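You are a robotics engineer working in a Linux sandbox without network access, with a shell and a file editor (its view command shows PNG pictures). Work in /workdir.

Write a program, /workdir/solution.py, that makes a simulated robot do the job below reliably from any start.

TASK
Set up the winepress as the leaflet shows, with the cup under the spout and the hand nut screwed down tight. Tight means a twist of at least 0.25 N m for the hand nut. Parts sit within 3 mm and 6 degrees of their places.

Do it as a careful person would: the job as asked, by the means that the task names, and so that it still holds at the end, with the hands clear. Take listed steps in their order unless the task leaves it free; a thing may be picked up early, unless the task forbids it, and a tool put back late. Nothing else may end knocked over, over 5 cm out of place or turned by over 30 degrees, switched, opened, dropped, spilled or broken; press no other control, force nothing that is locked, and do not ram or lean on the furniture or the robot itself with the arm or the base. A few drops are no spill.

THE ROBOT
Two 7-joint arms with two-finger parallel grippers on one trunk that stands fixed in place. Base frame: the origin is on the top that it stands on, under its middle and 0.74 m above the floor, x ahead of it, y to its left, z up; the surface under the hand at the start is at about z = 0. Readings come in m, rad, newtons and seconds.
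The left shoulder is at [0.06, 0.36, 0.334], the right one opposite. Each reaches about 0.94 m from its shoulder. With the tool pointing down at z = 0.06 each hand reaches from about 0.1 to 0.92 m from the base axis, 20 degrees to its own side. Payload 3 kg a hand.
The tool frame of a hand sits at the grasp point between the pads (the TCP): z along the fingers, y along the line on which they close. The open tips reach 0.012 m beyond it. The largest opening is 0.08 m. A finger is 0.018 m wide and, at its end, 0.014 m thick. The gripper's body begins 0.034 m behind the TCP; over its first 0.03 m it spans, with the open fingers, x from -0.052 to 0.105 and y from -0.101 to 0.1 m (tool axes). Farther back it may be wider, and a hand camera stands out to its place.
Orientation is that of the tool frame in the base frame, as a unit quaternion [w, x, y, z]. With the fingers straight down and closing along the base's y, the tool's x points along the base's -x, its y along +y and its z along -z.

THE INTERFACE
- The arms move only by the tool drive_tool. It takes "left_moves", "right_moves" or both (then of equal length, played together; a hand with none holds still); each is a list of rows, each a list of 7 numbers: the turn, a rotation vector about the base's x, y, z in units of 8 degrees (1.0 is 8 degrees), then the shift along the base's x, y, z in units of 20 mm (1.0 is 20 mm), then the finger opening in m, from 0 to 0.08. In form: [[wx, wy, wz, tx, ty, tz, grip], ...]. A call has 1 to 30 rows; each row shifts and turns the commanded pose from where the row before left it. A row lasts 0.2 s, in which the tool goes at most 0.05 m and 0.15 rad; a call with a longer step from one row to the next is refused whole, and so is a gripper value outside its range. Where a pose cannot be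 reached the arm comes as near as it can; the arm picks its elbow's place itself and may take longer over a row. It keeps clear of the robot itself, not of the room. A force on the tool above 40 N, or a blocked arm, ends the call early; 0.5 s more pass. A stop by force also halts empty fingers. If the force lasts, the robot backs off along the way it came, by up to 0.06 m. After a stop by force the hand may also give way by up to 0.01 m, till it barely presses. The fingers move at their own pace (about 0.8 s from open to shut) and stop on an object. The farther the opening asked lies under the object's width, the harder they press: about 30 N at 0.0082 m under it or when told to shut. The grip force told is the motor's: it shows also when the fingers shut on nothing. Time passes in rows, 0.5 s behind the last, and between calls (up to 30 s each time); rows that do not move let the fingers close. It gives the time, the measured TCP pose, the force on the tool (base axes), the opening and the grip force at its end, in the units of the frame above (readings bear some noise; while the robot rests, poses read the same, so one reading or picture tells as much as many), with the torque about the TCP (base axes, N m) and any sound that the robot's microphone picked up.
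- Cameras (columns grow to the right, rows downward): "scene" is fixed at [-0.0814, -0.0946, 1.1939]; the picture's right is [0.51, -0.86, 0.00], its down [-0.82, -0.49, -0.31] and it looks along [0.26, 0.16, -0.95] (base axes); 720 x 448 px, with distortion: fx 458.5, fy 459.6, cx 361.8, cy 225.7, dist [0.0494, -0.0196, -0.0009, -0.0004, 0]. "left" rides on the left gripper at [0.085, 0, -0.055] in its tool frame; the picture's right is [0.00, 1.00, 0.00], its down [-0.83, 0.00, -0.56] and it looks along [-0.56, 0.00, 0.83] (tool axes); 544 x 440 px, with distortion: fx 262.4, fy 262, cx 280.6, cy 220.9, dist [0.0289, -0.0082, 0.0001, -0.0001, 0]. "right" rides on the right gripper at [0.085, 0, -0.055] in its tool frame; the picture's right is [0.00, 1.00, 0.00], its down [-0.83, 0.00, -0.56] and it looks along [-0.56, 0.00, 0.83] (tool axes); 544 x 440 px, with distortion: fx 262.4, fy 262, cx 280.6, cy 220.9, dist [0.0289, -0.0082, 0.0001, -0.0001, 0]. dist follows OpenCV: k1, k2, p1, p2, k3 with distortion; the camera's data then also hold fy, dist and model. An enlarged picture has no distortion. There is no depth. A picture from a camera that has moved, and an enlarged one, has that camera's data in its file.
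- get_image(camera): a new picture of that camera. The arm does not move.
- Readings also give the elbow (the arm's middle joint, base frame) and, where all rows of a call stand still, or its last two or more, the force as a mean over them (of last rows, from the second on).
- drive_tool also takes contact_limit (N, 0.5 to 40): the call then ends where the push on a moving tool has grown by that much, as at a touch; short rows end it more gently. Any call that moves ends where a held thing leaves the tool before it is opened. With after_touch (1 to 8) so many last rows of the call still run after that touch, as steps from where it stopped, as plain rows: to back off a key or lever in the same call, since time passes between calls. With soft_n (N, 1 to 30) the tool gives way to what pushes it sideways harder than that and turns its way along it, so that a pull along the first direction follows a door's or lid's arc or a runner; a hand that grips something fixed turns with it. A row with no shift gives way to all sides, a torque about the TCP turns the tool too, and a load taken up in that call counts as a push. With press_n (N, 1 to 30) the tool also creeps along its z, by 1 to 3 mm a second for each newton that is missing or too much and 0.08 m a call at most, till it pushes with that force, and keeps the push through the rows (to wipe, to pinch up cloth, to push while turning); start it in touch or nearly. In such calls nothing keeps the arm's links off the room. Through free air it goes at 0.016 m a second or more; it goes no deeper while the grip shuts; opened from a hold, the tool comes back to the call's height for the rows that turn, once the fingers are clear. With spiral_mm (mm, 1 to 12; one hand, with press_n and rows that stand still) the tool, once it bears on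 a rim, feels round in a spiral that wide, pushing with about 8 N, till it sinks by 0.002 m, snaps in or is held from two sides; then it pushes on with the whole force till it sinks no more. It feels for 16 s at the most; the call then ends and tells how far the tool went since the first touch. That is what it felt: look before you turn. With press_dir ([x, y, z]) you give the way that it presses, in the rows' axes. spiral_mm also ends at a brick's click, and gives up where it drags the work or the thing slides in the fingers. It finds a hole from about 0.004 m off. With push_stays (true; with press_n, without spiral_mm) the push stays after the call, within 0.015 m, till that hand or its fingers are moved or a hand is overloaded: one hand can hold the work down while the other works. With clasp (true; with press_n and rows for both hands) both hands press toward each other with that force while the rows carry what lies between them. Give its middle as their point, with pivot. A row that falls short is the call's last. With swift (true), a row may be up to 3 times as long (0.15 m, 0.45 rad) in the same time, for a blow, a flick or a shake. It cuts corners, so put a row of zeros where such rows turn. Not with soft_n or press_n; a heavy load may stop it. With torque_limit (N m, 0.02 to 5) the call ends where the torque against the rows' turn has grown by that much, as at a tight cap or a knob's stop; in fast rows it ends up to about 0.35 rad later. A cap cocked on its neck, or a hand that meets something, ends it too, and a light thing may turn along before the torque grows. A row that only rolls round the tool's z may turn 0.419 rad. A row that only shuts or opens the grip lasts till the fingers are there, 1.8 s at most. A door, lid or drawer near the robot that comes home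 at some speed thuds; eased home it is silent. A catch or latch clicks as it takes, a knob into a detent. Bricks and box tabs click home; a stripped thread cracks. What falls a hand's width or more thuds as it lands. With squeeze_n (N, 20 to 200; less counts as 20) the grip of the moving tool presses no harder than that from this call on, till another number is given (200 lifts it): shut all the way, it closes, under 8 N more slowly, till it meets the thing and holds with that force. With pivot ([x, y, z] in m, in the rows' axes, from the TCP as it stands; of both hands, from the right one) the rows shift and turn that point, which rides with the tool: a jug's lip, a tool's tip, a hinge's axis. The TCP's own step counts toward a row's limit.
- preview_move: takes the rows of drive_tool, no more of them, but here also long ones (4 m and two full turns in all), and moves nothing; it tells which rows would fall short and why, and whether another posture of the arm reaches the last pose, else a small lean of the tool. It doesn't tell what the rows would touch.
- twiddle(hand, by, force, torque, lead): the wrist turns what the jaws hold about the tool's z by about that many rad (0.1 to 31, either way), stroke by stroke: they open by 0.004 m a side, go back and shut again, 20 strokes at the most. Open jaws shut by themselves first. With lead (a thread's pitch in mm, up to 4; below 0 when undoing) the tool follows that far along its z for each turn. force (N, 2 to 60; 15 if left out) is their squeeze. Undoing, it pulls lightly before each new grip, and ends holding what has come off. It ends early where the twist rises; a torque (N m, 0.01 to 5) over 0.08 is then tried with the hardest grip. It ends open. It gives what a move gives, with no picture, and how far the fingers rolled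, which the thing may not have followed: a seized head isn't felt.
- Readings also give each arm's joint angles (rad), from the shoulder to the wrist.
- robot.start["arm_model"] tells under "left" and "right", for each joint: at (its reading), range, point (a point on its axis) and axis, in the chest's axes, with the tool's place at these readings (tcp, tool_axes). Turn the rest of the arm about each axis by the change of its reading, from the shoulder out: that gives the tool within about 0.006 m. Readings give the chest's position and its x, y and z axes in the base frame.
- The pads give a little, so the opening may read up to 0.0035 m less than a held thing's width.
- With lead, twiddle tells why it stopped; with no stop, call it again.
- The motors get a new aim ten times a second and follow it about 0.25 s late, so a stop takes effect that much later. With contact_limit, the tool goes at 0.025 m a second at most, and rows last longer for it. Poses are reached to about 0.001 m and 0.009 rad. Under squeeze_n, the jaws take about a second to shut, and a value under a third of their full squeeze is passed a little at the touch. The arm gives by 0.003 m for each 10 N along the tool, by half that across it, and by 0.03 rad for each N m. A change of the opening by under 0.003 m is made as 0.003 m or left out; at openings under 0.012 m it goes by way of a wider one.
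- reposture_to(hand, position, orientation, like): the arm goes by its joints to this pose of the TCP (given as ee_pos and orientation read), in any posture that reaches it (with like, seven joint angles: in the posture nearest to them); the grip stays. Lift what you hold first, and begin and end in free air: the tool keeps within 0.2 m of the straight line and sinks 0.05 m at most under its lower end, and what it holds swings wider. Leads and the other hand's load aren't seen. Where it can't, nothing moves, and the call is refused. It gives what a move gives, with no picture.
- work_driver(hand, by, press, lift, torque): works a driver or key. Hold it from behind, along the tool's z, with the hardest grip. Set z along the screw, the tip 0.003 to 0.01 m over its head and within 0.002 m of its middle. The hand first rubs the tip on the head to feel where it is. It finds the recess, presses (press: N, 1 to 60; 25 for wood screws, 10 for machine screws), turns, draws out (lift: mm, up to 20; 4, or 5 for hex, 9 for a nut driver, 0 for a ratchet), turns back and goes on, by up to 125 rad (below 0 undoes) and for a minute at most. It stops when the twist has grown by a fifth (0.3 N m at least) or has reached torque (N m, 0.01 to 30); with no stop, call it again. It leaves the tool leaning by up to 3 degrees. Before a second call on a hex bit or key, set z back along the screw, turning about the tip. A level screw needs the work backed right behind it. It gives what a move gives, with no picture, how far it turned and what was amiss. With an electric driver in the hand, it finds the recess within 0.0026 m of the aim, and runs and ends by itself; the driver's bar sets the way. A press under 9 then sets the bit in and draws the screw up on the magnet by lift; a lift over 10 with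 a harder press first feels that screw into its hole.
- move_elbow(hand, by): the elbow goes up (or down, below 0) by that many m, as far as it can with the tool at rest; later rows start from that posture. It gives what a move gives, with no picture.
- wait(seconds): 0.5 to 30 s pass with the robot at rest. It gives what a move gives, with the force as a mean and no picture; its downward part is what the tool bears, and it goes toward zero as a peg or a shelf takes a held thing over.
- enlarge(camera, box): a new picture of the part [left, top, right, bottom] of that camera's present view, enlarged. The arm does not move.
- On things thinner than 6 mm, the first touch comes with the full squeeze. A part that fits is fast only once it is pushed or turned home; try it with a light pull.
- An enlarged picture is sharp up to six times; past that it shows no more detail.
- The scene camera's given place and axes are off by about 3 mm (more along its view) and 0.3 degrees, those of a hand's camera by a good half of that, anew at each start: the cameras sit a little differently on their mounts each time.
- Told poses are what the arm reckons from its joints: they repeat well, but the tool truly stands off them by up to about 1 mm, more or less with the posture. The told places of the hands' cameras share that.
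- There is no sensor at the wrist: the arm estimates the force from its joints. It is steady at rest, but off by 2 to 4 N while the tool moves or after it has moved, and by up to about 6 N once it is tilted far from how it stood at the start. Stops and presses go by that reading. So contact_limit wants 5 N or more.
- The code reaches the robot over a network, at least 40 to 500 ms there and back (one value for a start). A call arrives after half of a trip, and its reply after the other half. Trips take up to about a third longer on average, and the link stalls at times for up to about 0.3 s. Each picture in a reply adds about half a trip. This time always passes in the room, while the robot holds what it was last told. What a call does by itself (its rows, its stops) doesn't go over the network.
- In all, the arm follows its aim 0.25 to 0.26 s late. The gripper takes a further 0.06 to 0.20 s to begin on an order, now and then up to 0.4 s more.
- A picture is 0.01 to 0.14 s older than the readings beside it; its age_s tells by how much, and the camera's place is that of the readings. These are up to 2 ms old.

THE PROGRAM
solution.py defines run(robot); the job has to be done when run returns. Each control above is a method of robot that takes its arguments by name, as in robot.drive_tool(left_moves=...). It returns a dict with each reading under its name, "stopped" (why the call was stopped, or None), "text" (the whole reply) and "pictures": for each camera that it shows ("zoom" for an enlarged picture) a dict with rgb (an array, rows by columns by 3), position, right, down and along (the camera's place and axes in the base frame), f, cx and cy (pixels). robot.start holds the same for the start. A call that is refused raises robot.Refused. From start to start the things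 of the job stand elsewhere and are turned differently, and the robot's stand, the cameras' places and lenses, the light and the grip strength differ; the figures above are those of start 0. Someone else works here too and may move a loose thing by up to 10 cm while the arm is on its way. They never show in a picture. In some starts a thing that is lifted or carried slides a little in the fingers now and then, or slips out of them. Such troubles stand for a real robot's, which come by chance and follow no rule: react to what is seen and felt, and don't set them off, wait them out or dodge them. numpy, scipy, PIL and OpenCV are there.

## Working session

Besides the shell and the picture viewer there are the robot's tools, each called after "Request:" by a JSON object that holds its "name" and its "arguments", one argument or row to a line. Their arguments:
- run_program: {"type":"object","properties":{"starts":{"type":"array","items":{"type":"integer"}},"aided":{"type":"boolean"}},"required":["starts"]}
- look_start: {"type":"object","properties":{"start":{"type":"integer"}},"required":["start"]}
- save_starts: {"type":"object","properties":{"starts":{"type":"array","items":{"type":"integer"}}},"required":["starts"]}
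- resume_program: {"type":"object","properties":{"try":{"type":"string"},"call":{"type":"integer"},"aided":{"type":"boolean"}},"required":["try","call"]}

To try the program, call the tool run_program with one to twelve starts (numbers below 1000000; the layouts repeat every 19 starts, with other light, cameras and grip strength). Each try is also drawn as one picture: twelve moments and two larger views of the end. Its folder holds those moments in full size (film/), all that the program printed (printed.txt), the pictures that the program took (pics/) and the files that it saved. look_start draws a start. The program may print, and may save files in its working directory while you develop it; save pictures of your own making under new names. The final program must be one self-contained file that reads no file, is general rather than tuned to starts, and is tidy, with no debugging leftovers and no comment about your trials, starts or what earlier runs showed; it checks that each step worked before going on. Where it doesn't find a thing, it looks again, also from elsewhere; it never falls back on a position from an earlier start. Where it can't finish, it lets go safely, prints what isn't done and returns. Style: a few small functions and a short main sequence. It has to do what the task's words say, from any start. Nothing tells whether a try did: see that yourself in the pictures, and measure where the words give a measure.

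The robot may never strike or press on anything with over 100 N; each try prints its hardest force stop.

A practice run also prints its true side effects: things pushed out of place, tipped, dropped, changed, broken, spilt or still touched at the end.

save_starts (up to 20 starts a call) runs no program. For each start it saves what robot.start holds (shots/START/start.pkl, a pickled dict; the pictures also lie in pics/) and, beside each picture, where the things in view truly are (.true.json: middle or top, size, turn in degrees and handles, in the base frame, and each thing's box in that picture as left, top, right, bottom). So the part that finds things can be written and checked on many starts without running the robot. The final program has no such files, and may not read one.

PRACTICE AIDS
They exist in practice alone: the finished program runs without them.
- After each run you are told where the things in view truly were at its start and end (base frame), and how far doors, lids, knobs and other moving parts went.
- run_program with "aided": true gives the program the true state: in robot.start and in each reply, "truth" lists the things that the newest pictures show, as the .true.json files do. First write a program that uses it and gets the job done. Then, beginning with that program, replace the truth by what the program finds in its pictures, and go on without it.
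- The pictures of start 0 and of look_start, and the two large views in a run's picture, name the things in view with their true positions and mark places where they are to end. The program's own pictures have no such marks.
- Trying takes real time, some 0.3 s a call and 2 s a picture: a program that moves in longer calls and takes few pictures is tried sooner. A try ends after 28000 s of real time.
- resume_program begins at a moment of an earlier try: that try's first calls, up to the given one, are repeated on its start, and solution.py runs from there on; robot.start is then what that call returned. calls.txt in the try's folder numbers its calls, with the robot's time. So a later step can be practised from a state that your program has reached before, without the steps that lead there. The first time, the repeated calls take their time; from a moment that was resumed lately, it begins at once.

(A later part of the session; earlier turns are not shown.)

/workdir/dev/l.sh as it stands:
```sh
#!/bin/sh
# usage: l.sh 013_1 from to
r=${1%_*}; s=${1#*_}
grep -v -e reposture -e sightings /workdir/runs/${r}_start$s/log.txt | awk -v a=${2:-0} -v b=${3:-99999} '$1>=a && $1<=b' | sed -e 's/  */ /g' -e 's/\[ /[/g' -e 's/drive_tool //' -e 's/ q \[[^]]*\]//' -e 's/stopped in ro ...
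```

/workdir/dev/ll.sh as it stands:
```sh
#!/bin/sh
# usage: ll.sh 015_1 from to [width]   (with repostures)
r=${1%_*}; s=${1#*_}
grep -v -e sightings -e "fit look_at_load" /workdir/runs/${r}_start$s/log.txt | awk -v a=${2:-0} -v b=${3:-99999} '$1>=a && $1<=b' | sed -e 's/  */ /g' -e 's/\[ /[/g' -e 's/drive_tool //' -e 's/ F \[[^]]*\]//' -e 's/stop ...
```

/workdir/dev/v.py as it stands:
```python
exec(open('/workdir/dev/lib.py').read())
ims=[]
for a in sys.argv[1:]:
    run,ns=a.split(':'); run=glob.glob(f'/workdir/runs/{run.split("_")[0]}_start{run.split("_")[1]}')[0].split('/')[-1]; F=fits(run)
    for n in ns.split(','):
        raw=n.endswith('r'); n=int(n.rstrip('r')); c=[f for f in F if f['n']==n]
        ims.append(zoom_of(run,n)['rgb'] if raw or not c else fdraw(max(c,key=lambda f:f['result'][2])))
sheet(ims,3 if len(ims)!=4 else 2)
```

Request:
{"name": "run_program", "arguments": {
  "starts": [1,2,3,6,8,9,10,11,12,13],
  "aided": true
}}

```text
start 1: the program ran to its end; ended at 893 s after 417 calls; force stops 0; side effects: none; picture: runs/016_start1/film.png
truly, at the start (base frame, m): half board middle [0.182, 0.037, 0.015], turned -97.0 degrees; notched block middle [0.312, -0.408, 0.013], turned -162.0 degrees; notched block middle [0.214, -0.184, 0.013], turned -61.0 degrees; half board middle [0.33, 0.336, 0.015], turned 113.0 degrees; notched block middle [0.616, -0.059, 0.013], turned 24.0 degrees; notched block middle [0.629, -0.194, 0.013], turned -62.0 degrees; pressure plate middle [0.632, 0.037, 0.011], turned 178.0 degrees; thick washer middle [0.487, 0.253, 0.012], turned -73.0 degrees; enamel cup middle [0.524, -0.304, 0.02], turned 173.0 degrees; hand nut middle [0.142, 0.181, 0.012], turned 160.0 degrees;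 leaflet middle [0.696, 0.315, 0.133], turned -88.0 degrees; peg rest middle [0.487, 0.253, 0.007], turned -73.0 degrees
truly, at the end (base frame, m): half board middle [0.429, 0.052, 0.155], turned -90.0 degrees; notched block middle [0.426, 0.05, 0.185], turned -90.0 degrees; notched block middle [0.395, 0.08, 0.167], turned -179.0 degrees; half board middle [0.361, 0.05, 0.155], turned 90.0 degrees; notched block middle [0.365, 0.05, 0.185], turned -90.0 degrees; notched block middle [0.395, 0.021, 0.167], turned -180.0 degrees; pressure plate middle [0.395, 0.05, 0.208], turned -177.0 degrees; thick washer middle [0.395, 0.05, 0.222], turned 50.0 degrees; enamel cup middle [0.395, -0.095, 0.032], turned 3.0 degrees; hand nut middle [0.395, 0.05, 0.238], turned 174.0 degrees
half boards: the half board is no longer where it was
half boards: the half board slipped out of the right hand
half boards: the half board slipped out of the left hand

start 2: the program ran to its end; ended at 694 s after 339 calls; force stops 0; side effects: none; picture: runs/016_start2/film.png
truly, at the start (base frame, m): half board middle [0.151, 0.162, 0.015], turned 175.0 degrees; notched block middle [0.191, -0.348, 0.013], turned 151.0 degrees; notched block middle [0.4, -0.218, 0.013], turned 44.0 degrees; half board middle [0.355, 0.531, 0.015], turned 151.0 degrees; notched block middle [0.173, -0.167, 0.013], turned 111.0 degrees; notched block middle [0.487, -0.383, 0.013], turned 59.0 degrees; pressure plate middle [0.421, 0.252, 0.011], turned -156.0 degrees; thick washer middle [0.464, 0.417, 0.012], turned -97.0 degrees; enamel cup middle [0.627, -0.038, 0.02], turned -131.0 degrees; hand nut middle [0.377, 0.406, 0.012], turned -113.0 degrees; leaflet middle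 [0.668, 0.317, 0.133], turned -88.0 degrees; peg rest middle [0.464, 0.417, 0.007], turned -97.0 degrees
truly, at the end (base frame, m): half board middle [0.43, 0.05, 0.155], turned -90.0 degrees; notched block middle [0.425, 0.05, 0.185], turned -90.0 degrees; notched block middle [0.365, 0.05, 0.185], turned 90.0 degrees; half board middle [0.361, 0.051, 0.155], turned 90.0 degrees; notched block middle [0.395, 0.02, 0.167], turned 179.0 degrees; notched block middle [0.395, 0.08, 0.167], turned -1.0 degrees; pressure plate middle [0.395, 0.05, 0.208], turned 117.0 degrees; thick washer middle [0.395, 0.05, 0.222], turned -48.0 degrees; enamel cup middle [0.395, -0.095, 0.032], turned -141.0 degrees; hand nut middle [0.395, 0.05, 0.238], turned 172.0 degrees

start 3: the program ran to its end; ended at 263 s after 173 calls; force stops 0; side effects: none; picture: runs/016_start3/film.png
truly, at the start (base frame, m): half board middle [0.362, 0.403, 0.015], turned -38.0 degrees; notched block middle [0.244, -0.389, 0.013], turned 38.0 degrees; notched block middle [0.301, -0.526, 0.013], turned -4.0 degrees; half board middle [0.611, -0.093, 0.015], turned -149.0 degrees; notched block middle [0.193, -0.097, 0.013], turned 151.0 degrees; notched block middle [0.375, -0.332, 0.013], turned -91.0 degrees; pressure plate middle [0.375, 0.184, 0.011], turned 64.0 degrees; thick washer middle [0.487, 0.186, 0.012], turned -70.0 degrees; enamel cup middle [0.231, -0.227, 0.02], turned -5.0 degrees; hand nut middle [0.244, 0.075, 0.012], turned -166.0 degrees; leaflet middle [0.67, 0.245, 0.133], turned -85.0 degrees; peg rest middle [0.487, 0.186, 0.007], turned -70.0 degrees
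truly, at the end (base frame, m): half board middle [0.43, -0.05, 0.155], turned -89.0 degrees; notched block middle [0.244, -0.389, 0.013], turned 38.0 degrees; notched block middle [0.301, -0.526, 0.013], turned -4.0 degrees; half board middle [0.36, -0.049, 0.155], turned 90.0 degrees; notched block middle [0.193, -0.097, 0.013], turned 151.0 degrees; notched block middle [0.375, -0.332, 0.013], turned -91.0 degrees; pressure plate middle [0.375, 0.184, 0.011], turned 64.0 degrees; thick washer middle [0.487, 0.186, 0.012], turned -70.0 degrees; enamel cup middle [0.396, -0.197, 0.032], turned 154.0 degrees; hand nut middle [0.244, 0.075, 0.012], turned -166.0 degrees; peg rest middle [0.487, 0.186, 0.007], turned -70.0 degrees
lower blocks: no free route for the right arm
lower blocks: no free route for the right arm
lower blocks: no free route for the right arm
lower blocks: no free route for the right arm
lower blocks: no free route for the right arm
lower blocks: no free route for the right arm
lower blocks: no free route for the right arm
lower blocks: no free route for the right arm
lower blocks: no free route for the right arm
lower blocks: no free route for the right arm
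lower blocks: no free route for the right arm
lower blocks: no free route for the right arm
lower blocks: no free route for the right arm
lower blocks: no free route for the right arm
lower blocks: no free route for the right arm
lower blocks: no free route for the right arm
lower blocks: no free route for the right arm
lower blocks: no free route for the right arm
lower blocks: no free route for the right arm
lower blocks: no free route for the right arm
lower blocks: no free route for the right arm
lower blocks: no free route for the right arm
lower blocks: no free route for the right arm
lower blocks: no free route for the right arm
Not done: lower blocks, upper blocks, pressure plate, washer, hand nut, tightening (lower blocks: too many tries)

start 6: the program ran to its end; ended at 861 s after 392 calls; force stops 0; side effects: none; picture: runs/016_start6/film.png
truly, at the start (base frame, m): half board middle [0.195, 0.288, 0.015], turned -73.0 degrees; notched block middle [0.177, -0.029, 0.013], turned -114.0 degrees; notched block middle [0.2, -0.203, 0.013], turned 167.0 degrees; half board middle [0.361, 0.28, 0.015], turned -69.0 degrees; notched block middle [0.557, -0.009, 0.013], turned -97.0 degrees; notched block middle [0.532, -0.279, 0.013], turned -135.0 degrees; pressure plate middle [0.528, 0.245, 0.011], turned -90.0 degrees; thick washer middle [0.548, 0.335, 0.012], turned -90.0 degrees; enamel cup middle [0.619, -0.161, 0.02], turned -20.0 degrees; hand nut middle [0.374, 0.528, 0.012], turned 58.0 degrees; leaflet middle [0.707, 0.319, 0.133], turned -91.0 degrees
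truly, at the end (base frame, m): half board middle [0.43, 0.05, 0.155], turned -91.0 degrees; notched block middle [0.425, 0.05, 0.185], turned -90.0 degrees; notched block middle [0.395, 0.08, 0.167], turned -180.0 degrees; half board middle [0.359, 0.05, 0.155], turned 89.0 degrees; notched block middle [0.366, 0.05, 0.185], turned 90.0 degrees; notched block middle [0.395, 0.021, 0.167], turned 0.0 degrees; pressure plate middle [0.395, 0.05, 0.208], turned -165.0 degrees; thick washer middle [0.395, 0.05, 0.222], turned 57.0 degrees; enamel cup middle [0.394, -0.097, 0.032], turned -166.0 degrees; hand nut middle [0.395, 0.05, 0.238], turned -7.0 degrees
cup under the spout: the cup is 3.4 mm and 0 degrees off its seat
half boards: no free route for the right arm
lower blocks: the block is no longer where it was

start 8: the program ran to its end; ended at 147 s after 105 calls; force stops 0; side effects: none; picture: runs/016_start8/film.png
truly, at the start (base frame, m): half board middle [0.226, 0.254, 0.015], turned 137.0 degrees; notched block middle [0.211, -0.115, 0.013], turned -174.0 degrees; notched block middle [0.385, -0.221, 0.013], turned -42.0 degrees; half board middle [0.316, 0.546, 0.015], turned 175.0 degrees; notched block middle [0.592, -0.032, 0.013], turned -83.0 degrees; notched block middle [0.108, -0.143, 0.013], turned 76.0 degrees; pressure plate middle [0.494, 0.264, 0.011], turned -93.0 degrees; thick washer middle [0.444, 0.373, 0.012], turned -93.0 degrees; enamel cup middle [0.643, -0.196, 0.02], turned 51.0 degrees; hand nut middle [0.332, 0.4, 0.012], turned -32.0 degrees; leaflet middle [0.672, 0.444, 0.133], turned -88.0 degrees; peg rest middle [0.444, 0.373, 0.007], turned -93.0 degrees
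truly, at the end (base frame, m): half board middle [0.226, 0.254, 0.015], turned 137.0 degrees; notched block middle [0.211, -0.115, 0.013], turned -174.0 degrees; notched block middle [0.385, -0.221, 0.013], turned -42.0 degrees; half board middle [0.316, 0.546, 0.015], turned 175.0 degrees; notched block middle [0.592, -0.032, 0.013], turned -83.0 degrees; notched block middle [0.108, -0.143, 0.013], turned 76.0 degrees; pressure plate middle [0.494, 0.264, 0.011], turned -93.0 degrees; thick washer middle [0.444, 0.373, 0.012], turned -93.0 degrees; enamel cup middle [0.642, -0.201, 0.02], turned 75.0 degrees; hand nut middle [0.332, 0.4, 0.012], turned -32.0 degrees
cup under the spout: no free route for the left arm
cup under the spout: no free route for the left arm
cup under the spout: no free route for the left arm
cup under the spout: no free route for the left arm
cup under the spout: no free route for the left arm
cup under the spout: no free route for the left arm
cup under the spout: no free route for the left arm
cup under the spout: no free route for the left arm
cup under the spout: no free route for the left arm
cup under the spout: no free route for the left arm
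cup under the spout: no free route for the left arm
cup under the spout: no free route for the left arm
cup under the spout: no free route for the left arm
cup under the spout: no free route for the left arm
Not done: cup under the spout, half boards, lower blocks, upper blocks, pressure plate, washer, hand nut, tightening (cup under the spout: too many tries)

start 9: the program ran to its end; ended at 821 s after 380 calls; force stops 0; side effects: none; picture: runs/016_start9/film.png
truly, at the start (base frame, m): half board middle [0.268, 0.339, 0.015], turned -22.0 degrees; notched block middle [0.554, -0.051, 0.013], turned 95.0 degrees; notched block middle [0.219, -0.229, 0.013], turned -81.0 degrees; half board middle [0.399, 0.261, 0.015], turned -97.0 degrees; notched block middle [0.363, -0.224, 0.013], turned 111.0 degrees; notched block middle [0.607, -0.26, 0.013], turned -18.0 degrees; pressure plate middle [0.643, 0.085, 0.011], turned -105.0 degrees; thick washer middle [0.494, 0.405, 0.012], turned -121.0 degrees; enamel cup middle [0.162, -0.102, 0.02], turned -67.0 degrees; hand nut middle [0.373, 0.446, 0.012], turned -31.0 degrees; leaflet middle [0.699, 0.388, 0.133], turned -89.0 degrees
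truly, at the end (base frame, m): half board middle [0.359, 0.05, 0.155], turned 91.0 degrees; notched block middle [0.365, 0.05, 0.185], turned 90.0 degrees; notched block middle [0.425, 0.05, 0.185], turned 90.0 degrees; half board middle [0.431, 0.049, 0.155], turned -90.0 degrees; notched block middle [0.395, 0.08, 0.167], turned 180.0 degrees; notched block middle [0.395, 0.02, 0.167], turned -1.0 degrees; pressure plate middle [0.394, 0.05, 0.208], turned -110.0 degrees; thick washer middle [0.395, 0.05, 0.222], turned 85.0 degrees; enamel cup middle [0.396, -0.097, 0.032], turned -138.0 degrees; hand nut middle [0.395, 0.05, 0.238], turned -120.0 degrees
cup under the spout: the cup is 3.2 mm and 1 degrees off its seat
cup under the spout: the left hand stopped 19 mm short

start 10: the program ran to its end; ended at 883 s after 458 calls; force stops 0; side effects: none; picture: runs/016_start10/film.png
truly, at the start (base frame, m): half board middle [0.226, 0.026, 0.015], turned -87.0 degrees; notched block middle [0.252, -0.11, 0.013], turned -107.0 degrees; notched block middle [0.238, -0.289, 0.013], turned -91.0 degrees; half board middle [0.325, 0.297, 0.015], turned -59.0 degrees; notched block middle [0.542, -0.229, 0.013], turned 44.0 degrees; notched block middle [0.419, -0.344, 0.013], turned -3.0 degrees; pressure plate middle [0.334, 0.451, 0.011], turned -145.0 degrees; thick washer middle [0.436, 0.295, 0.012], turned -98.0 degrees; enamel cup middle [0.381, -0.257, 0.02], turned 104.0 degrees; peg rest middle [0.436, 0.295, 0.007], turned -98.0 degrees; leaflet middle [0.657, 0.411, 0.133], turned -92.0 degrees
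truly, at the end (base frame, m): half board middle [0.361, 0.049, 0.155], turned 90.0 degrees; notched block middle [0.426, 0.05, 0.185], turned -90.0 degrees; notched block middle [0.366, 0.049, 0.185], turned 89.0 degrees; half board middle [0.43, 0.05, 0.155], turned -91.0 degrees; notched block middle [0.395, 0.02, 0.167], turned 1.0 degrees; notched block middle [0.395, 0.079, 0.167], turned -180.0 degrees; pressure plate middle [0.395, 0.05, 0.208], turned 145.0 degrees; thick washer middle [0.395, 0.051, 0.222], turned 177.0 degrees; enamel cup middle [0.394, -0.099, 0.032], turned -23.0 degrees; hand nut middle [0.395, 0.05, 0.238], turned -179.0 degrees
cup under the spout: the cup is no longer where it was
cup under the spout: the cup is no longer where it was
half boards: the half board was stopped 22 mm too high
half boards: the half board was stopped 22 mm too high

start 11: the program ran to its end; ended at 872 s after 409 calls; force stops 0; side effects: none; picture: runs/016_start11/film.png
truly, at the start (base frame, m): half board middle [0.111, 0.201, 0.015], turned 86.0 degrees; notched block middle [0.244, -0.047, 0.013], turned 48.0 degrees; notched block middle [0.28, -0.476, 0.013], turned 58.0 degrees; half board middle [0.283, 0.192, 0.015], turned -111.0 degrees; notched block middle [0.335, -0.394, 0.013], turned -3.0 degrees; notched block middle [0.17, -0.161, 0.013], turned 87.0 degrees; pressure plate middle [0.52, 0.166, 0.011], turned -81.0 degrees; thick washer middle [0.407, 0.263, 0.012], turned -94.0 degrees; enamel cup middle [0.374, -0.304, 0.02], turned 61.0 degrees; hand nut middle [0.41, 0.449, 0.012], turned 68.0 degrees
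truly, at the end (base frame, m): half board middle [0.36, -0.049, 0.155], turned 90.0 degrees; notched block middle [0.365, -0.05, 0.185], turned 90.0 degrees; notched block middle [0.425, -0.05, 0.185], turned -90.0 degrees; half board middle [0.431, -0.05, 0.155], turned -90.0 degrees; notched block middle [0.395, -0.08, 0.167], turned 0.0 degrees; notched block middle [0.395, -0.02, 0.167], turned 0.0 degrees; pressure plate middle [0.395, -0.049, 0.208], turned -175.0 degrees; thick washer middle [0.395, -0.05, 0.222], turned 42.0 degrees; enamel cup middle [0.395, -0.196, 0.032], turned 32.0 degrees; hand nut middle [0.395, -0.05, 0.238], turned -1.0 degrees
half boards: no free route for the right arm
half boards: no free route for the right arm
upper blocks: the block is no longer where it was
pressure plate: the pressure plate slipped out of the left hand

start 12: the program ran to its end; ended at 192 s after 111 calls; force stops 0; side effects: none; picture: runs/016_start12/film.png
truly, at the start (base frame, m): half board middle [0.181, 0.273, 0.015], turned 173.0 degrees; notched block middle [0.182, 0.097, 0.013], turned 92.0 degrees; notched block middle [0.239, -0.013, 0.013], turned -106.0 degrees; half board middle [0.359, 0.455, 0.015], turned -84.0 degrees; notched block middle [0.42, -0.269, 0.013], turned 91.0 degrees; notched block middle [0.403, -0.122, 0.013], turned -131.0 degrees; pressure plate middle [0.486, 0.583, 0.011], turned 136.0 degrees; thick washer middle [0.457, 0.395, 0.012], turned -102.0 degrees; enamel cup middle [0.186, -0.142, 0.02], turned 0.0 degrees; leaflet middle [0.673, 0.406, 0.133], turned -94.0 degrees; peg rest middle [0.457, 0.395, 0.007], turned -102.0 degrees
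truly, at the end (base frame, m): half board middle [0.181, 0.273, 0.015], turned 173.0 degrees; notched block middle [0.182, 0.097, 0.013], turned 92.0 degrees; notched block middle [0.239, -0.013, 0.013], turned -106.0 degrees; half board middle [0.359, 0.15, 0.155], turned 90.0 degrees; notched block middle [0.42, -0.269, 0.013], turned 91.0 degrees; notched block middle [0.403, -0.122, 0.013], turned -131.0 degrees; pressure plate middle [0.486, 0.583, 0.011], turned 136.0 degrees; thick washer middle [0.457, 0.395, 0.012], turned -102.0 degrees; enamel cup middle [0.395, 0.004, 0.032], turned -65.0 degrees
half boards: out of reach
half boards: out of reach
half boards: out of reach
half boards: out of reach
half boards: out of reach
half boards: out of reach
half boards: out of reach
half boards: out of reach
half boards: out of reach
half boards: out of reach
half boards: out of reach
half boards: out of reach
half boards: out of reach
half boards: out of reach
half boards: out of reach
half boards: out of reach
half boards: out of reach
half boards: out of reach
half boards: out of reach
half boards: out of reach
half boards: out of reach
half boards: out of reach
Not done: half boards, lower blocks, upper blocks, pressure plate, washer, hand nut, tightening (half boards: too many tries)

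start 13: the program ran to its end; ended at 607 s after 330 calls; force stops 0; side effects: none; picture: runs/016_start13/film.png
truly, at the start (base frame, m): half board middle [0.153, 0.138, 0.015], turned -76.0 degrees; notched block middle [0.603, -0.274, 0.013], turned -17.0 degrees; notched block middle [0.398, -0.419, 0.013], turned 16.0 degrees; half board middle [0.34, 0.289, 0.015], turned -114.0 degrees; notched block middle [0.12, -0.023, 0.013], turned -154.0 degrees; notched block middle [0.271, -0.234, 0.013], turned 106.0 degrees; pressure plate middle [0.568, 0.054, 0.011], turned -94.0 degrees; thick washer middle [0.449, 0.389, 0.012], turned -93.0 degrees; enamel cup middle [0.525, -0.069, 0.02], turned -172.0 degrees; hand nut middle [0.235, 0.316, 0.012], turned 10.0 degrees
truly, at the end (base frame, m): half board middle [0.381, 0.05, 0.155], turned -90.0 degrees; notched block middle [0.589, -0.249, 0.05], turned 0.0 degrees; notched block middle [0.345, 0.02, 0.167], turned 0.0 degrees; half board middle [0.31, 0.05, 0.155], turned 90.0 degrees; notched block middle [0.315, 0.051, 0.185], turned -90.0 degrees; notched block middle [0.346, 0.08, 0.167], turned 0.0 degrees; pressure plate middle [0.568, 0.054, 0.011], turned -94.0 degrees; thick washer middle [0.449, 0.389, 0.012], turned -93.0 degrees; enamel cup middle [0.345, -0.097, 0.032], turned 142.0 degrees; hand nut middle [0.235, 0.316, 0.012], turned 10.0 degrees
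cup under the spout: the left hand stopped 6 mm short
lower blocks: the block slipped out of the right hand
lower blocks: the block slipped out of the right hand
upper blocks: no free route for the left arm
upper blocks: no free route for the left arm
upper blocks: no free route for the left arm
upper blocks: no free route for the left arm
upper blocks: no free route for the left arm
upper blocks: no free route for the left arm
upper blocks: no free route for the left arm
upper blocks: no free route for the left arm
upper blocks: no free route for the left arm
upper blocks: no free route for the left arm
upper blocks: no free route for the left arm
upper blocks: no free route for the left arm
upper blocks: no free route for the left arm
upper blocks: no free route for the left arm
upper blocks: no free route for the left arm
upper blocks: no free route for the left arm
upper blocks: no free route for the left arm
upper blocks: no free route for the left arm
upper blocks: no free route for the left arm
upper blocks: no free route for the left arm
Not done: upper blocks, pressure plate, washer, hand nut, tightening (upper blocks: too many tries)
```

```bash
cd /workdir && ls runs | tail -10 && for s in 3 8 13; do echo "== $s"; n=$(grep -m1 "no free route" runs/016_start$s/log.txt | awk '{print $1}'); dev/ll.sh 016_$s $((n-7)) $((n)) 210 | head -22; done
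```

```text
016_start1
016_start10
016_start11
016_start12
016_start13
016_start2
016_start3
016_start6
016_start8
016_start9
== 3
166 255.2 . r [-0.2 1.6 0.5] g0 [359.5 -65.5 204.3 -179.3 -32.3 89.4] w13.3 q [1.92 -1.16 -1.57 2.74 -1.31 0.63 -3.28] 
167 255.2 load [-3.3 34. 35.2 179.3 -32.4 -0.3] truth-est [-0.5 -0.6 0.9] yaw 90.0 tilt 1
168 255.2 fit press PRESS 0.84 [395.2 -49.3 0.1 -0. -0.1 -90. ] moved [-0.4 1.5 0.2] 
169 257.8 . r [1.7 0.4 -34. ] g0 [361.3 -64.5 171. -179.4 -32.1 89.7] w13.3 q [1.98 -1.13 -1.69 2.72 -1.42 0.56 -3.24] 
170 259.0 . r [0. 0. 0.] g17 [361.3 -64.4 169.8 -178.9 -32.5 89.3] w17.1 q [1.98 -1.14 -1.7 2.72 -1.41 0.56 -3.25] 
171 262.7 . r [0.9 -37.7 59. ] g17 [362.3 -102.2 229. -178.9 -32.5 89.3] w17.1 q [1.74 -1.22 -1.46 2.8 -1.17 0.73 -3.43] 
172 262.7 fit press PRESS 0.70 [394.9 -49.3 -0.1 -0. -0.1 -90. ] moved [-0.7 1.3 0. ] 
173 262.7 fit check_seat HALF_BOARD 0.99 [394.5 -48.6 139.1 -0.4 0.1 90.1] moved [-0.1 -0.2 -1.1] truth-est [0.1 -0.4 1.1] yaw 90.0 tilt 0
173 262.7 > do_step lower blocks
173 262.7 > fetch lower blocks
173 262.7 > pick left 1.92
173 262.7 ! pick no free route for the right arm
173 262.7 ! fetch no free route for the right arm
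173 262.7 > recover
173 262.7 > fetch lower blocks
173 262.7 > pick right 1.97
173 262.7 ! pick no free route for the right arm
173 262.7 ! fetch no free route for the right arm
173 262.7 > recover
173 262.7 > fetch lower blocks
173 262.7 > pick right 1.97
173 262.7 ! pick no free route for the right arm
== 8
67 96.5 . l reposture_to [593.7 -208.8 79.6 -179.9 -45.2 14.8] w80.0 q [1.48 1.19 -0.8 1.37 -0.09 0.58 -1.64] 
69 97.6 fit pick CUP 0.42 [640.9 -197.6 -0.1 0. -0. -174.8] moved [0.3 0.3 0. ] truth-est [2.1 1.6 0.2] yaw 51.0 tilt 0
69 97.6 fit pick CUP 1.00 [641.6 -196.5 -3.9 0. -0. -174.1] moved [0.6 1.1 -3.8] truth-est [1.4 0.5 4. ] yaw 51.0 tilt 0
70 100.8 . l [13.3 9.6 -22. ] g80 [606.5 -200.7 57.9 -179.9 -44.9 5.7] w80.0 q [1.43 1.19 -0.76 1.44 -0.14 0.38 -1.73] 
71 103.5 . l [31.6 3.8 -31.9] g80 [638.1 -196.5 25.7 -179.8 -44.9 5.7] w80.0 q [1.33 1.31 -0.74 1.28 -0.1 0.38 -1.76] 
72 105.2 . l [0. 0. 0.] g0 [638.1 -196.6 25.8 -179.9 -44.9 5.7] w55.7 q [1.33 1.31 -0.74 1.28 -0.1 0.38 -1.76] 
73 108.6 . l [-0. -0.3 60.2] g0 [638.1 -197.5 85.6 180. -44.9 6.2] w55.7 q [1.36 1.18 -0.74 1.36 -0.13 0.42 -1.8 ] 
74 108.6 load [-18.5 -0.1 23.1 -180. 45.1 180. ] truth-est [1.7 0. 3.8] yaw 51.0 tilt 0
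74 108.6 > place cup under the spout left 1.83
74 108.6 ! place no free route for the left arm
74 108.6 > recover
== 13
321 591.3 . l reposture_to [567.6 -260.5 136.7 139.1 -4. 76.2] w25.5 q [1.58 1.13 -0.85 1.46 0.34 0.36 -0.86] 
322 595.4 . l reposture_to [582.5 -250.2 156.6 179.7 54.8 179.7] w25.5 q [1.59 1.13 -0.91 1.47 -0.26 0.38 1.47] 
324 596.6 load [34. 12.8 33. -90.3 35.3 179.7] truth-est [0. 1.3 -0.2] yaw -168.0 tilt 90
325 599.8 . l [1.1 1.2 -40.2] g0 [583.3 -250.2 117. 179.7 54.8 -179.6] w25.5 q [1.58 1.21 -0.9 1.43 -0.24 0.37 1.52] 
326 601.7 . l [-0.5 0.2 -22.3] g0 [582.9 -249.3 97. 179.6 54.8 179.9] w25.5 q [1.57 1.25 -0.9 1.42 -0.24 0.35 1.54] 
327 603.2 . l [0. 0. 0.] g38 [582.9 -249.3 96.9 179.7 54.7 179.9] w37.2 q [1.57 1.25 -0.9 1.42 -0.24 0.35 1.54] 
328 607.1 . l [-57.1 -0.2 40.5] g38 [525.4 -250.3 134.3 179.7 54.8 179.8] w37.2 q [1.75 1.13 -0.95 1.61 -0.26 0.36 1.56] 
328 607.1 > fetch upper blocks
328 607.1 > shift_part
328 607.1 > pick left 1.92
328 607.1 ! pick no free route for the left arm
328 607.1 ! shift_part no free route for the left arm
328 607.1 ! fetch no free route for the left arm
328 607.1 > recover
328 607.1 > fetch upper blocks
328 607.1 > shift_part
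328 607.1 > pick right 1.90
328 607.1 ! pick no free route for the left arm
328 607.1 ! shift_part no free route for the left arm
328 607.1 ! fetch no free route for the left arm
328 607.1 > recover
328 607.1 > fetch upper blocks
```

```bash
cd /workdir && n=$(grep -m1 "out of reach" runs/016_start12/log.txt | awk '{print $1}'); dev/ll.sh 016_12 $((n-12)) $((n)) 210 | head -30; echo; grep -h "twiddle" runs/016_start*/log.txt | sed 's/  */ /g' | cut -c1-330; grep -h "fit tighten" runs/016_start2/log.txt | sed 's/  */ /g' | cut -c1-200
```

```text
98 143.0 . l reposture_to [341.9 135.6 295.9 -179.3 -29.7 89.4] w13.3 q [0.66 -0.29 0.18 2.46 -0.29 1.38 -0.64] 
100 144.1 load [-3. 33.9 33.8 179.4 -29.8 -0.2] truth-est [-1.1 1.1 1.1] yaw 90.0 tilt 0
101 149.0 . l [-1.3 0.8 -90.9] g0 [341.4 135.6 205.3 -179.3 -29.7 89.1] w13.3 q [0.64 -0.14 0.19 2.56 -0.35 1.14 -0.55] 
102 149.0 load [-3. 34. 33.8 179.3 -29.9 -0.2] truth-est [-0.8 0.9 0.8] yaw 89.0 tilt 0
103 150.8 . l [18.7 -0.3 -2.2] g0 [360.3 135.5 203.6 -179.3 -30.3 89.2] w13.3 q [0.62 -0.09 0.18 2.52 -0.38 1.14 -0.56] 
104 150.8 load [-3. 34. 33.8 179.2 -29.9 -0.2] truth-est [-0.7 0.6 0.8] yaw 90.0 tilt 1
105 150.8 fit press PRESS 0.82 [396.3 149. -0.4 0. -0.1 -90. ] moved [0.4 -0.6 -0.4] 
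106 153.5 . l [1.6 -0.2 -34.6] g0 [362. 135.1 170.7 -179.1 -29.6 89.3] w13.3 q [0.61 -0.02 0.17 2.54 -0.41 1.05 -0.52] 
107 154.8 . l [0. 0. 0.] g17 [362.4 135.2 170. -179.2 -29.6 89.6] w17.7 q [0.61 -0.02 0.17 2.54 -0.41 1.05 -0.51] 
108 158.5 . l [0.7 -34.6 60.9] g17 [362.6 100.9 229.8 -179.1 -29.6 89.6] w17.4 q [0.64 -0.07 0.21 2.41 -0.33 1.23 -0.55] 
109 158.5 fit press PRESS 0.70 [396.1 149.1 -0.2 0. -0. -90. ] moved [0.3 -0.5 -0.2] 
110 158.5 fit check_seat HALF_BOARD 0.99 [394.5 149.1 139.2 -0.6 0.1 90.2] moved [-0.4 -0.2 -1. ] truth-est [-0.8 1. 1.2] yaw 90.0 tilt 0
110 158.5 > fetch half boards
110 158.5 > shift_part
110 158.5 > pick
110 158.5 ! pick out of reach
110 158.5 ! shift_part out of reach
110 158.5 ! fetch out of reach
110 158.5 > recover
110 158.5 > fetch half boards
110 158.5 > shift_part
110 158.5 > pick
110 158.5 ! pick out of reach
110 158.5 ! shift_part out of reach
110 158.5 ! fetch out of reach
110 158.5 > recover
110 158.5 > fetch half boards
110 158.5 > shift_part
110 158.5 > pick
110 158.5 ! pick out of reach

 408 778.4 . l twiddle [394.4 51.1 249.6 179.9 0.2 -49.6] w74.6 F [0.5 0.2 0.4] q [ 0.71 -0.16 0.04 2.48 0.01 0.82 -3.26] fingers rolled: 18.151 strokes: 7
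 409 846.0 . l twiddle [ 394.3 51.4 244.3 -179.9 0.1 -50.4] w74.6 F [-0.2 0.1 0. ] q [ 0.66 -0.15 0.09 2.49 0.01 0.8 -3.29] fingers rolled: 15.708 strokes: 6
 410 884.3 . l twiddle [ 395.4 49. 242. -179.9 -0.9 115.1] w74.6 F [ 1.6 -0.1 0.8] q [ 0.43 -0.14 0.31 2.48 0.05 0.82 -0.42] STOP the twist at the wrist rose to the torque asked for fingers rolled: 4.084 strokes: 4 stopped: the twist at the wrist rose to the torque asked for
 451 773.2 . l twiddle [396.1 50.8 248.7 180. 0.4 -50.3] w63.7 F [0. 0.9 0.9] q [ 0.71 -0.15 0.03 2.48 0.01 0.82 -3.28] fingers rolled: 18.151 strokes: 7
 452 837.0 . l twiddle [ 395.4 51.5 244.1 -179.6 0.1 -51.3] w74.7 F [-0.7 0.1 2.1] q [ 0.66 -0.15 0.09 2.49 0.01 0.8 -3.29] fingers rolled: 15.708 strokes: 6
 453 873.6 . l twiddle [393. 49. 241.7 179.9 0.1 121.3] w74.5 F [-0.9 0.7 2.3] q [ 0.42 -0.15 0.33 2.49 0.06 0.8 -0.32] STOP the twist at the wrist rose to the torque asked for fingers rolled: 4.084 strokes: 4 stopped: the twist at the wrist rose to the torque asked for
 401 756.5 . r twiddle [394.9 -51.1 248.5 179.8 0.8 118.7] w75.7 F [-1.3 -1.3 -0.3] q [ 0.29 -0.17 0.46 2.48 0.09 0.82 1.75] fingers rolled: 18.326 strokes: 7
 402 824.1 . r twiddle [ 394.9 -51. 243.1 -179.6 0.1 118.6] w74.5 F [0. 0.7 0.3] q [ 0.26 -0.16 0.48 2.48 0.1 0.81 1.74] fingers rolled: 15.708 strokes: 6
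 403 862.0 . r twiddle [394.9 -49.2 241.5 179.5 0.1 -59.9] w74.5 F [ 0.1 1.8 -0.5] q [ 0.51 -0.14 0.24 2.48 0.05 0.8 -1.39] STOP the twist at the wrist rose to the torque asked for fingers rolled: 4.067 strokes: 4 stopped: the twist at the wrist rose to the torque asked for
 332 579.1 . l twiddle [ 394.8 51. 250.5 -179.7 0.7 -50.4] w75.7 F [-1.2 0.9 0.9] q [ 0.7 -0.15 0.05 2.47 0. 0.83 -3.27] fingers rolled: 18.151 strokes: 7
 333 646.7 . l twiddle [ 394.8 51. 244.8 -179.9 -0.4 -50.7] w74.6 F [-0.1 0.7 -0.2] q [ 0.66 -0.15 0.09 2.49 0.02 0.79 -3.29] fingers rolled: 15.708 strokes: 6
 334 685.3 . l twiddle [395.3 48.8 242.7 179.7 0.5 113.4] w74.6 F [0.5 0.7 1.5] q [ 0.43 -0.15 0.31 2.5 0.07 0.79 -0.46] STOP the twist at the wrist rose to the torque asked for fingers rolled: 4.084 strokes: 4 stopped: the twist at the wrist rose to the torque asked for
 385 745.4 . l twiddle [394.6 49.3 249. 179.6 -0.4 -50.1] w75.7 F [ 0. -2.1 -1.6] q [ 0.71 -0.16 0.03 2.49 0.02 0.8 -3.29] fingers rolled: 18.151 strokes: 7
 386 812.0 . l twiddle [394.6 49.3 243.2 179.7 -0. -50.5] w74.5 F [ 1.3 -1.6 -1.8] q [ 0.67 -0.15 0.08 2.49 0.02 0.8 -3.29] fingers rolled: 15.708 strokes: 6
 387 850.0 . l twiddle [ 395.4 51.4 241.4 -179.7 0.2 113.5] w74.5 F [ 0.9 -1.8 -1.1] q [ 0.44 -0.15 0.3 2.49 0.07 0.79 -0.47] STOP the twist at the wrist rose to the torque asked for fingers rolled: 4.084 strokes: 4 stopped: the twist at the wrist rose to the torque asked for
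 373 707.1 . l twiddle [ 394.3 49.2 248.2 -179.2 -0.4 -50.7] w75.7 F [-1.9 0.4 0.6] q [ 0.7 -0.16 0.05 2.49 -0.01 0.8 -3.27] fingers rolled: 18.151 strokes: 7
 374 774.1 . l twiddle [ 394.8 50.2 243.7 -179.4 -0.2 -50.6] w74.5 F [-1.3 0.9 -0.5] q [ 0.67 -0.15 0.08 2.49 0. 0.79 -3.28] fingers rolled: 15.708 strokes: 6
 375 811.6 . l twiddle [396.2 50.1 241.8 179.1 0.2 120.5] w74.5 F [-0.8 1.2 -1.1] q [ 0.42 -0.15 0.33 2.49 0.05 0.79 -0.33] STOP the twist at the wrist rose to the torque asked for fingers rolled: 4.084 strokes: 4 stopped: the twist at the wrist rose to the torque asked for
 330 504.4 fit tighten NUT 0.80 [394.5 49. 238.6 0. 0.1 -89.8] moved [ 0. 0.6 -0. ] truth-est [ 0.5 1. -0.6] yaw -150.0 tilt 0
 337 689.0 fit tighten NUT 0.75 [394.3 48.9 226.6 -0. -0. -67.9] moved [0.1 0.6 0.7] truth-est [ 0.7 1.1 -0.6] yaw 172.0 tilt 0
 337 689.0 fit tighten NUT 0.78 [394.2 49.2 226.9 0.1 0.1 -67.6] moved [ 0. -0.7 -2. ] truth-est [ 0.8 0.9 -0.9] yaw 172.0 tilt 0
 337 689.0 fit tighten NUT 0.29 [392.1 51.3 231.6 -0. 0. -67.5] moved [-0.6 1.5 -0.3] truth-est [ 2.9 -1.3 -5.6] yaw 172.0 tilt 0
 337 689.0 fit tighten NUT 0.26 [394.3 49.1 234.5 0. -0.1 -67.3] moved [ 0. -0.7 -0.4] truth-est [ 0.7 0.9 -8.5] yaw 172.0 tilt 0
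 337 689.0 fit tighten NUT 0.14 [393.1 50.2 237.7 0.1 -0. -68.8] moved [ 0.3 0.4 -0.2] truth-est [ 1.9 -0.2 -11.7] yaw 172.0 tilt 0
```

```bash
cd /workdir && grep -h " press \[" runs/016_start*/log.txt | grep -v wall | sed 's/  */ /g' | cut -c1-200; for s in 6 9 13; do echo "== $s"; n=$(grep -m1 " ! " runs/016_start$s/log.txt | awk '{print $1}'); dev/l.sh 016_$s $((n-16)) $((n+1)) 190 | grep -v "fit load" | head -34; done
```

```text
 55 96.4 press [395. 48.9 0.1 -0. 0. -90.1] [-0.2 0. 2.6 -0.2 0. 0. ] [-0.3 -1.3 -1.5 -0. 0. 0.1]
 37 63.3 press [393.8 49.5 0. -0. 0. -90.1] [-1.7 -1.9 -0.3 -0.1 -0. 0. ] [-1.8 -1.2 2.8 -0.1 0. 0. ]
 36 63.0 press [395.2 -50.3 -0.1 -0. -0. -89.8] [-0.6 1.1 -0.8 -0.2 0.1 -0. ] [ 0.1 0.3 -0.8 0.1 0.1 0.1]
 36 58.5 press [395.8 149.8 0. -0. 0. -90.1] [-0.1 -0.8 2.9 -0.2 0. -0. ] [-1. 0.6 -1.8 -0. 0.1 0.1]
 36 59.1 press [344.6 49.2 -0.1 0. -0. -90.1] [ 2.1 -1.5 -0.8 -0. 0.1 -0. ] [ 1.3 -0.5 0.2 0. 0.2 0. ]
 35 57.5 press [395.1 49.3 0.1 0. 0. -90.1] [-1.1 -1.7 2. 0.1 -0.2 -0.1] [ 0. 1.1 -1.4 -0.1 0.1 0.1]
 34 52.7 press [395.6 -50.5 -0. -0. -0. -90. ] [ 0.1 0.9 0. -0. -0. -0.1] [ 1.2 1.3 -0.9 -0. 0.2 0.1]
 37 65.4 press [394.6 50.1 -0.1 0. -0. -90. ] [-0.2 -1.5 -2.4 -0.1 0. -0. ] [-0.8 0.5 -0.1 -0.1 -0.1 0.1]
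 34 52.9 press [395.2 49.2 -0.1 -0. -0. -89.9] [ 0.5 -0.1 -4.8 -0.2 -0.1 -0.1] [ 0.9 -1.2 4.3 -0.1 0. 0.1]
 43 72.1 press [396. 49.5 0. -0. -0. -90.1] [-2.6 -2.4 1.6 0.1 -0. -0. ] [ 0.5 1.1 0.6 0. -0.1 0.1]
== 6
79 load [9.8 0.6 30.5 -179.6 -25.2 180. ] truth-est [-1.2 -5.6 2.7] yaw -157.0 tilt 0
80 . l [-0.8 5.1 -71.4] g0 [394.8 -124.8 48.1 -179.1 25.1 -89.9] w56.9 F [0.6 -0.6 -0.9] 
81 load [11.1 -0.1 26.9 -179.6 -25.3 180. ] truth-est [-0.9 -2.7 -0.7] yaw -157.0 tilt 1
82 . l [-0.4 27. -2.9] g0 [394.1 -98.1 44.6 -179.7 25.5 -90.1] w56.9 F [0.7 0.2 -1. ] 
83 load [10.7 -0.1 27.2 -179.6 -25.1 180. ] truth-est [-1.5 -2.4 0.2] yaw -158.0 tilt 1
84 fit press PRESS 0.82 [395.5 52.5 -1.2 0. 0.1 -90.2] moved [0.7 2.1 -1.1] 
85 . l [0.5 2.7 -1.3] g0 [394.4 -95.7 44.2 -179.6 25.4 -90.1] w56.9 F [1. -0.9 -1. ] 
86 load [10.7 -0.1 27.2 -179.7 -25. 180. ] truth-est [-1.3 -2.5 -0.4] yaw -158.0 tilt 1
87 fit press PRESS 0.59 [393.4 51.6 -0.4 -0. 0.1 -90.2] moved [-1.3 1.3 -0.4] 
88 . l [-2.3 -1.3 1. ] g0 [392.6 -96.4 44.4 -179.5 24.6 -90.1] w56.9 F [0.9 -0.4 -0.6] 
89 load [10.7 -0.1 27.2 -179.7 -25. 180. ] truth-est [-1.7 -3.2 -0.3] yaw -158.0 tilt 0
90 fit press PRESS 0.67 [393.6 51.4 -0.6 -0.1 -0.1 -90.2] moved [-1. 1.4 -0.4] 
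91 . l [0.5 -0.2 -5.9] g0 [393.1 -97.4 41.4 -180. 25. -90.1] w56.9 F [0.4 1.4 5.7] 
92 . l [0. 0. 0.] g69 [393.1 -97.4 41.4 -180. 24.9 -90.2] w69.0 F [0.9 -0.6 0. ] 
93 . l [-0.1 -29.5 63.5] g69 [392.9 -127.1 102.1 -180. 24.9 -90.2] w69.0 F [0.9 -0.3 -1.1] 
94 fit press PRESS 0.67 [396.7 51. -0.8 0. 0. -90.1] moved [2. 0.8 -0.7] 
95 fit check_seat CUP 0.83 [392.9 -95.4 11.3 0.3 0.1 89.7] moved [-0.2 0. 0.1] truth-est [-1. -2.6 0.8] yaw -158.0 tilt 0
95 ! place the cup is 3.4 mm and 0 degrees off its seat
95 > recover
95 > fetch cup under the spout
95 > pick left 1.94
== 9
83 load [10.7 0.5 25.2 -179.8 -24.2 -180. ] truth-est [-0.1 -1.7 -0.4] yaw -172.0 tilt 1
84 . l [1.6 3.4 -71.4] g0 [395.9 -122.3 43.8 -179.7 24.2 -69.8] w56.0 F [-2.1 -0.4 -1.3] 
85 load [11.8 0.2 24.7 -179.7 -24.2 -180. ] truth-est [-1. 0.1 -1.2] yaw -172.0 tilt 0
86 . l [-0.2 26.3 -0.3] g0 [395.8 -95.5 42.8 -179.7 24.2 -69.8] w56.0 F [-0.8 1.3 -1.9] 
87 load [10.7 0.5 25.2 -179.8 -24.2 -180. ] truth-est [-0.1 -1. -0.5] yaw -172.0 tilt 0
88 fit press PRESS 0.68 [395.6 51.1 -0.9 -0. 0. -90. ] moved [-0.3 1.5 -0.9] 
89 . l [0.7 -0.2 -0.6] g0 [396.2 -96.4 43. -179.6 24.2 -69.8] w56.0 F [-1.1 0. -2. ] 
90 load [10.7 0.5 25.2 -179.8 -24.2 -179.9] truth-est [-0.9 -1.3 -1.4] yaw -172.0 tilt 0
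91 fit press PRESS 0.69 [395.8 51.3 -0.7 0. 0. -90. ] moved [-0.2 1.7 -0.7] 
92 . l [-0. 0.6 -6.4] g0 [396.3 -96.1 40.6 -179.6 24.2 -69.8] w56.0 F [-1.4 -0.4 -0.6] STOP touch
93 . l [0.1 0.6 -4. ] g0 [396.5 -95.5 40.4 -179.5 24.1 -69.7] w56.0 F [0.4 -0.1 -0.4] STOP touch
94 . l [0. 0. 0.] g68 [395.9 -94.6 40.3 -179.5 24.1 -69.7] w68.0 F [-0.1 -0.3 -1.7] 
95 . l [9.3 -27.1 63.9] g68 [405.2 -121.7 104.5 -179.5 24.1 -69.7] w68.0 F [-1.1 0.9 -1.4] 
96 fit press PRESS 0.75 [396.2 50.3 -1. 0. 0. -90. ] moved [0.1 0.7 -1.1] 
97 fit check_seat CUP 0.72 [395. -93.6 10.3 -0. 1. 110.1] moved [-0.5 -0.4 -0.6] truth-est [0.2 -2.7 1.8] yaw -172.0 tilt 0
97 ! place the cup is 3.2 mm and 1 degrees off its seat
97 > recover
97 > fetch cup under the spout
97 > pick left 1.69
== 13
70 fit pick CUP 0.48 [515.1 -65.6 -4.5 -0. 0. 154.6] moved [-1.7 -0.4 -0. ] truth-est [9.9 -3.4 4.6] yaw -172.0 tilt 0
70 fit pick CUP 0.52 [520.5 -69.1 -1.5 -0. 0. 151. ] moved [5.4 -3.5 3. ] truth-est [4.5 0.1 1.6] yaw -172.0 tilt 0
70 fit pick CUP 0.66 [521.1 -69.4 -1.4 0.4 1.4 156.8] moved [5.6 -3.5 3.1] truth-est [4.3 0.1 1.5] yaw -172.0 tilt 0
71 . l [-13.4 9.2 -20. ] g80 [539.2 -76.6 69.6 179.7 23.8 -23.4] w80.2 F [1.1 -0.4 1.5] 
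72 . l [-16.7 6.8 -41.2] g80 [523. -70.5 28.2 179.6 23.1 -23.5] w80.2 F [1.6 -0.8 1.9] 
73 . l [0. 0. 0.] g0 [523. -70.6 28. 179.5 23.1 -23.4] w57.8 F [1.5 -0.4 1.6] 
74 . l [-0.5 0.8 60.4] g0 [522.3 -69.3 88.6 179.7 23.7 -22.9] w57.8 F [0.9 -2. 0. ] 
75 load [9.2 0.6 29.5 179.8 -25.4 -180. ] truth-est [6.2 0.3 3.2] yaw -172.0 tilt 1
75 > place cup under the spout left 1.91
79 load [9.7 -1.1 29.5 -179.9 -25.8 -180. ] truth-est [-0.3 -3.4 2.9] yaw 121.0 tilt 2
80 . l [-1. 6.3 -71.3] g0 [343.4 -126.2 46.4 -179.8 25.7 -89.9] w57.8 F [1.5 0.6 0. ] 
81 load [9.9 -1.3 30.2 -179.7 -27.2 -180. ] truth-est [-0.7 -4.6 3.8] yaw 121.0 tilt 3
82 . l [-0.2 23.9 0.5] g0 [342.5 -109.9 48. -179.9 27.1 -90.1] w57.8 F [2.1 1.1 0.2] STOP touch
83 . l [0.5 7.8 -0.7] g0 [342.8 -108.3 47.3 -179.4 27.6 -90. ] w57.4 F [1.5 0. -0.3] STOP touch
84 . l [0.1 6.2 0. ] g0 [342.9 -108.3 47.4 -179.4 27.6 -89.8] w57.4 F [0.8 0.4 -0.3] STOP touch
84 ! place the left hand stopped 6 mm short
84 > recover
85 . l [0. 0. 0.] g0 [342.9 -108.3 47.1 -179.4 27.5 -89.8] w57.4 F [0.8 0.3 -0.1] 
```

```bash
cd /workdir && python dev/v.py 016_6:86,95 016_9:97 016_13:70,81 016_8:69
```

```text
(no output)
```

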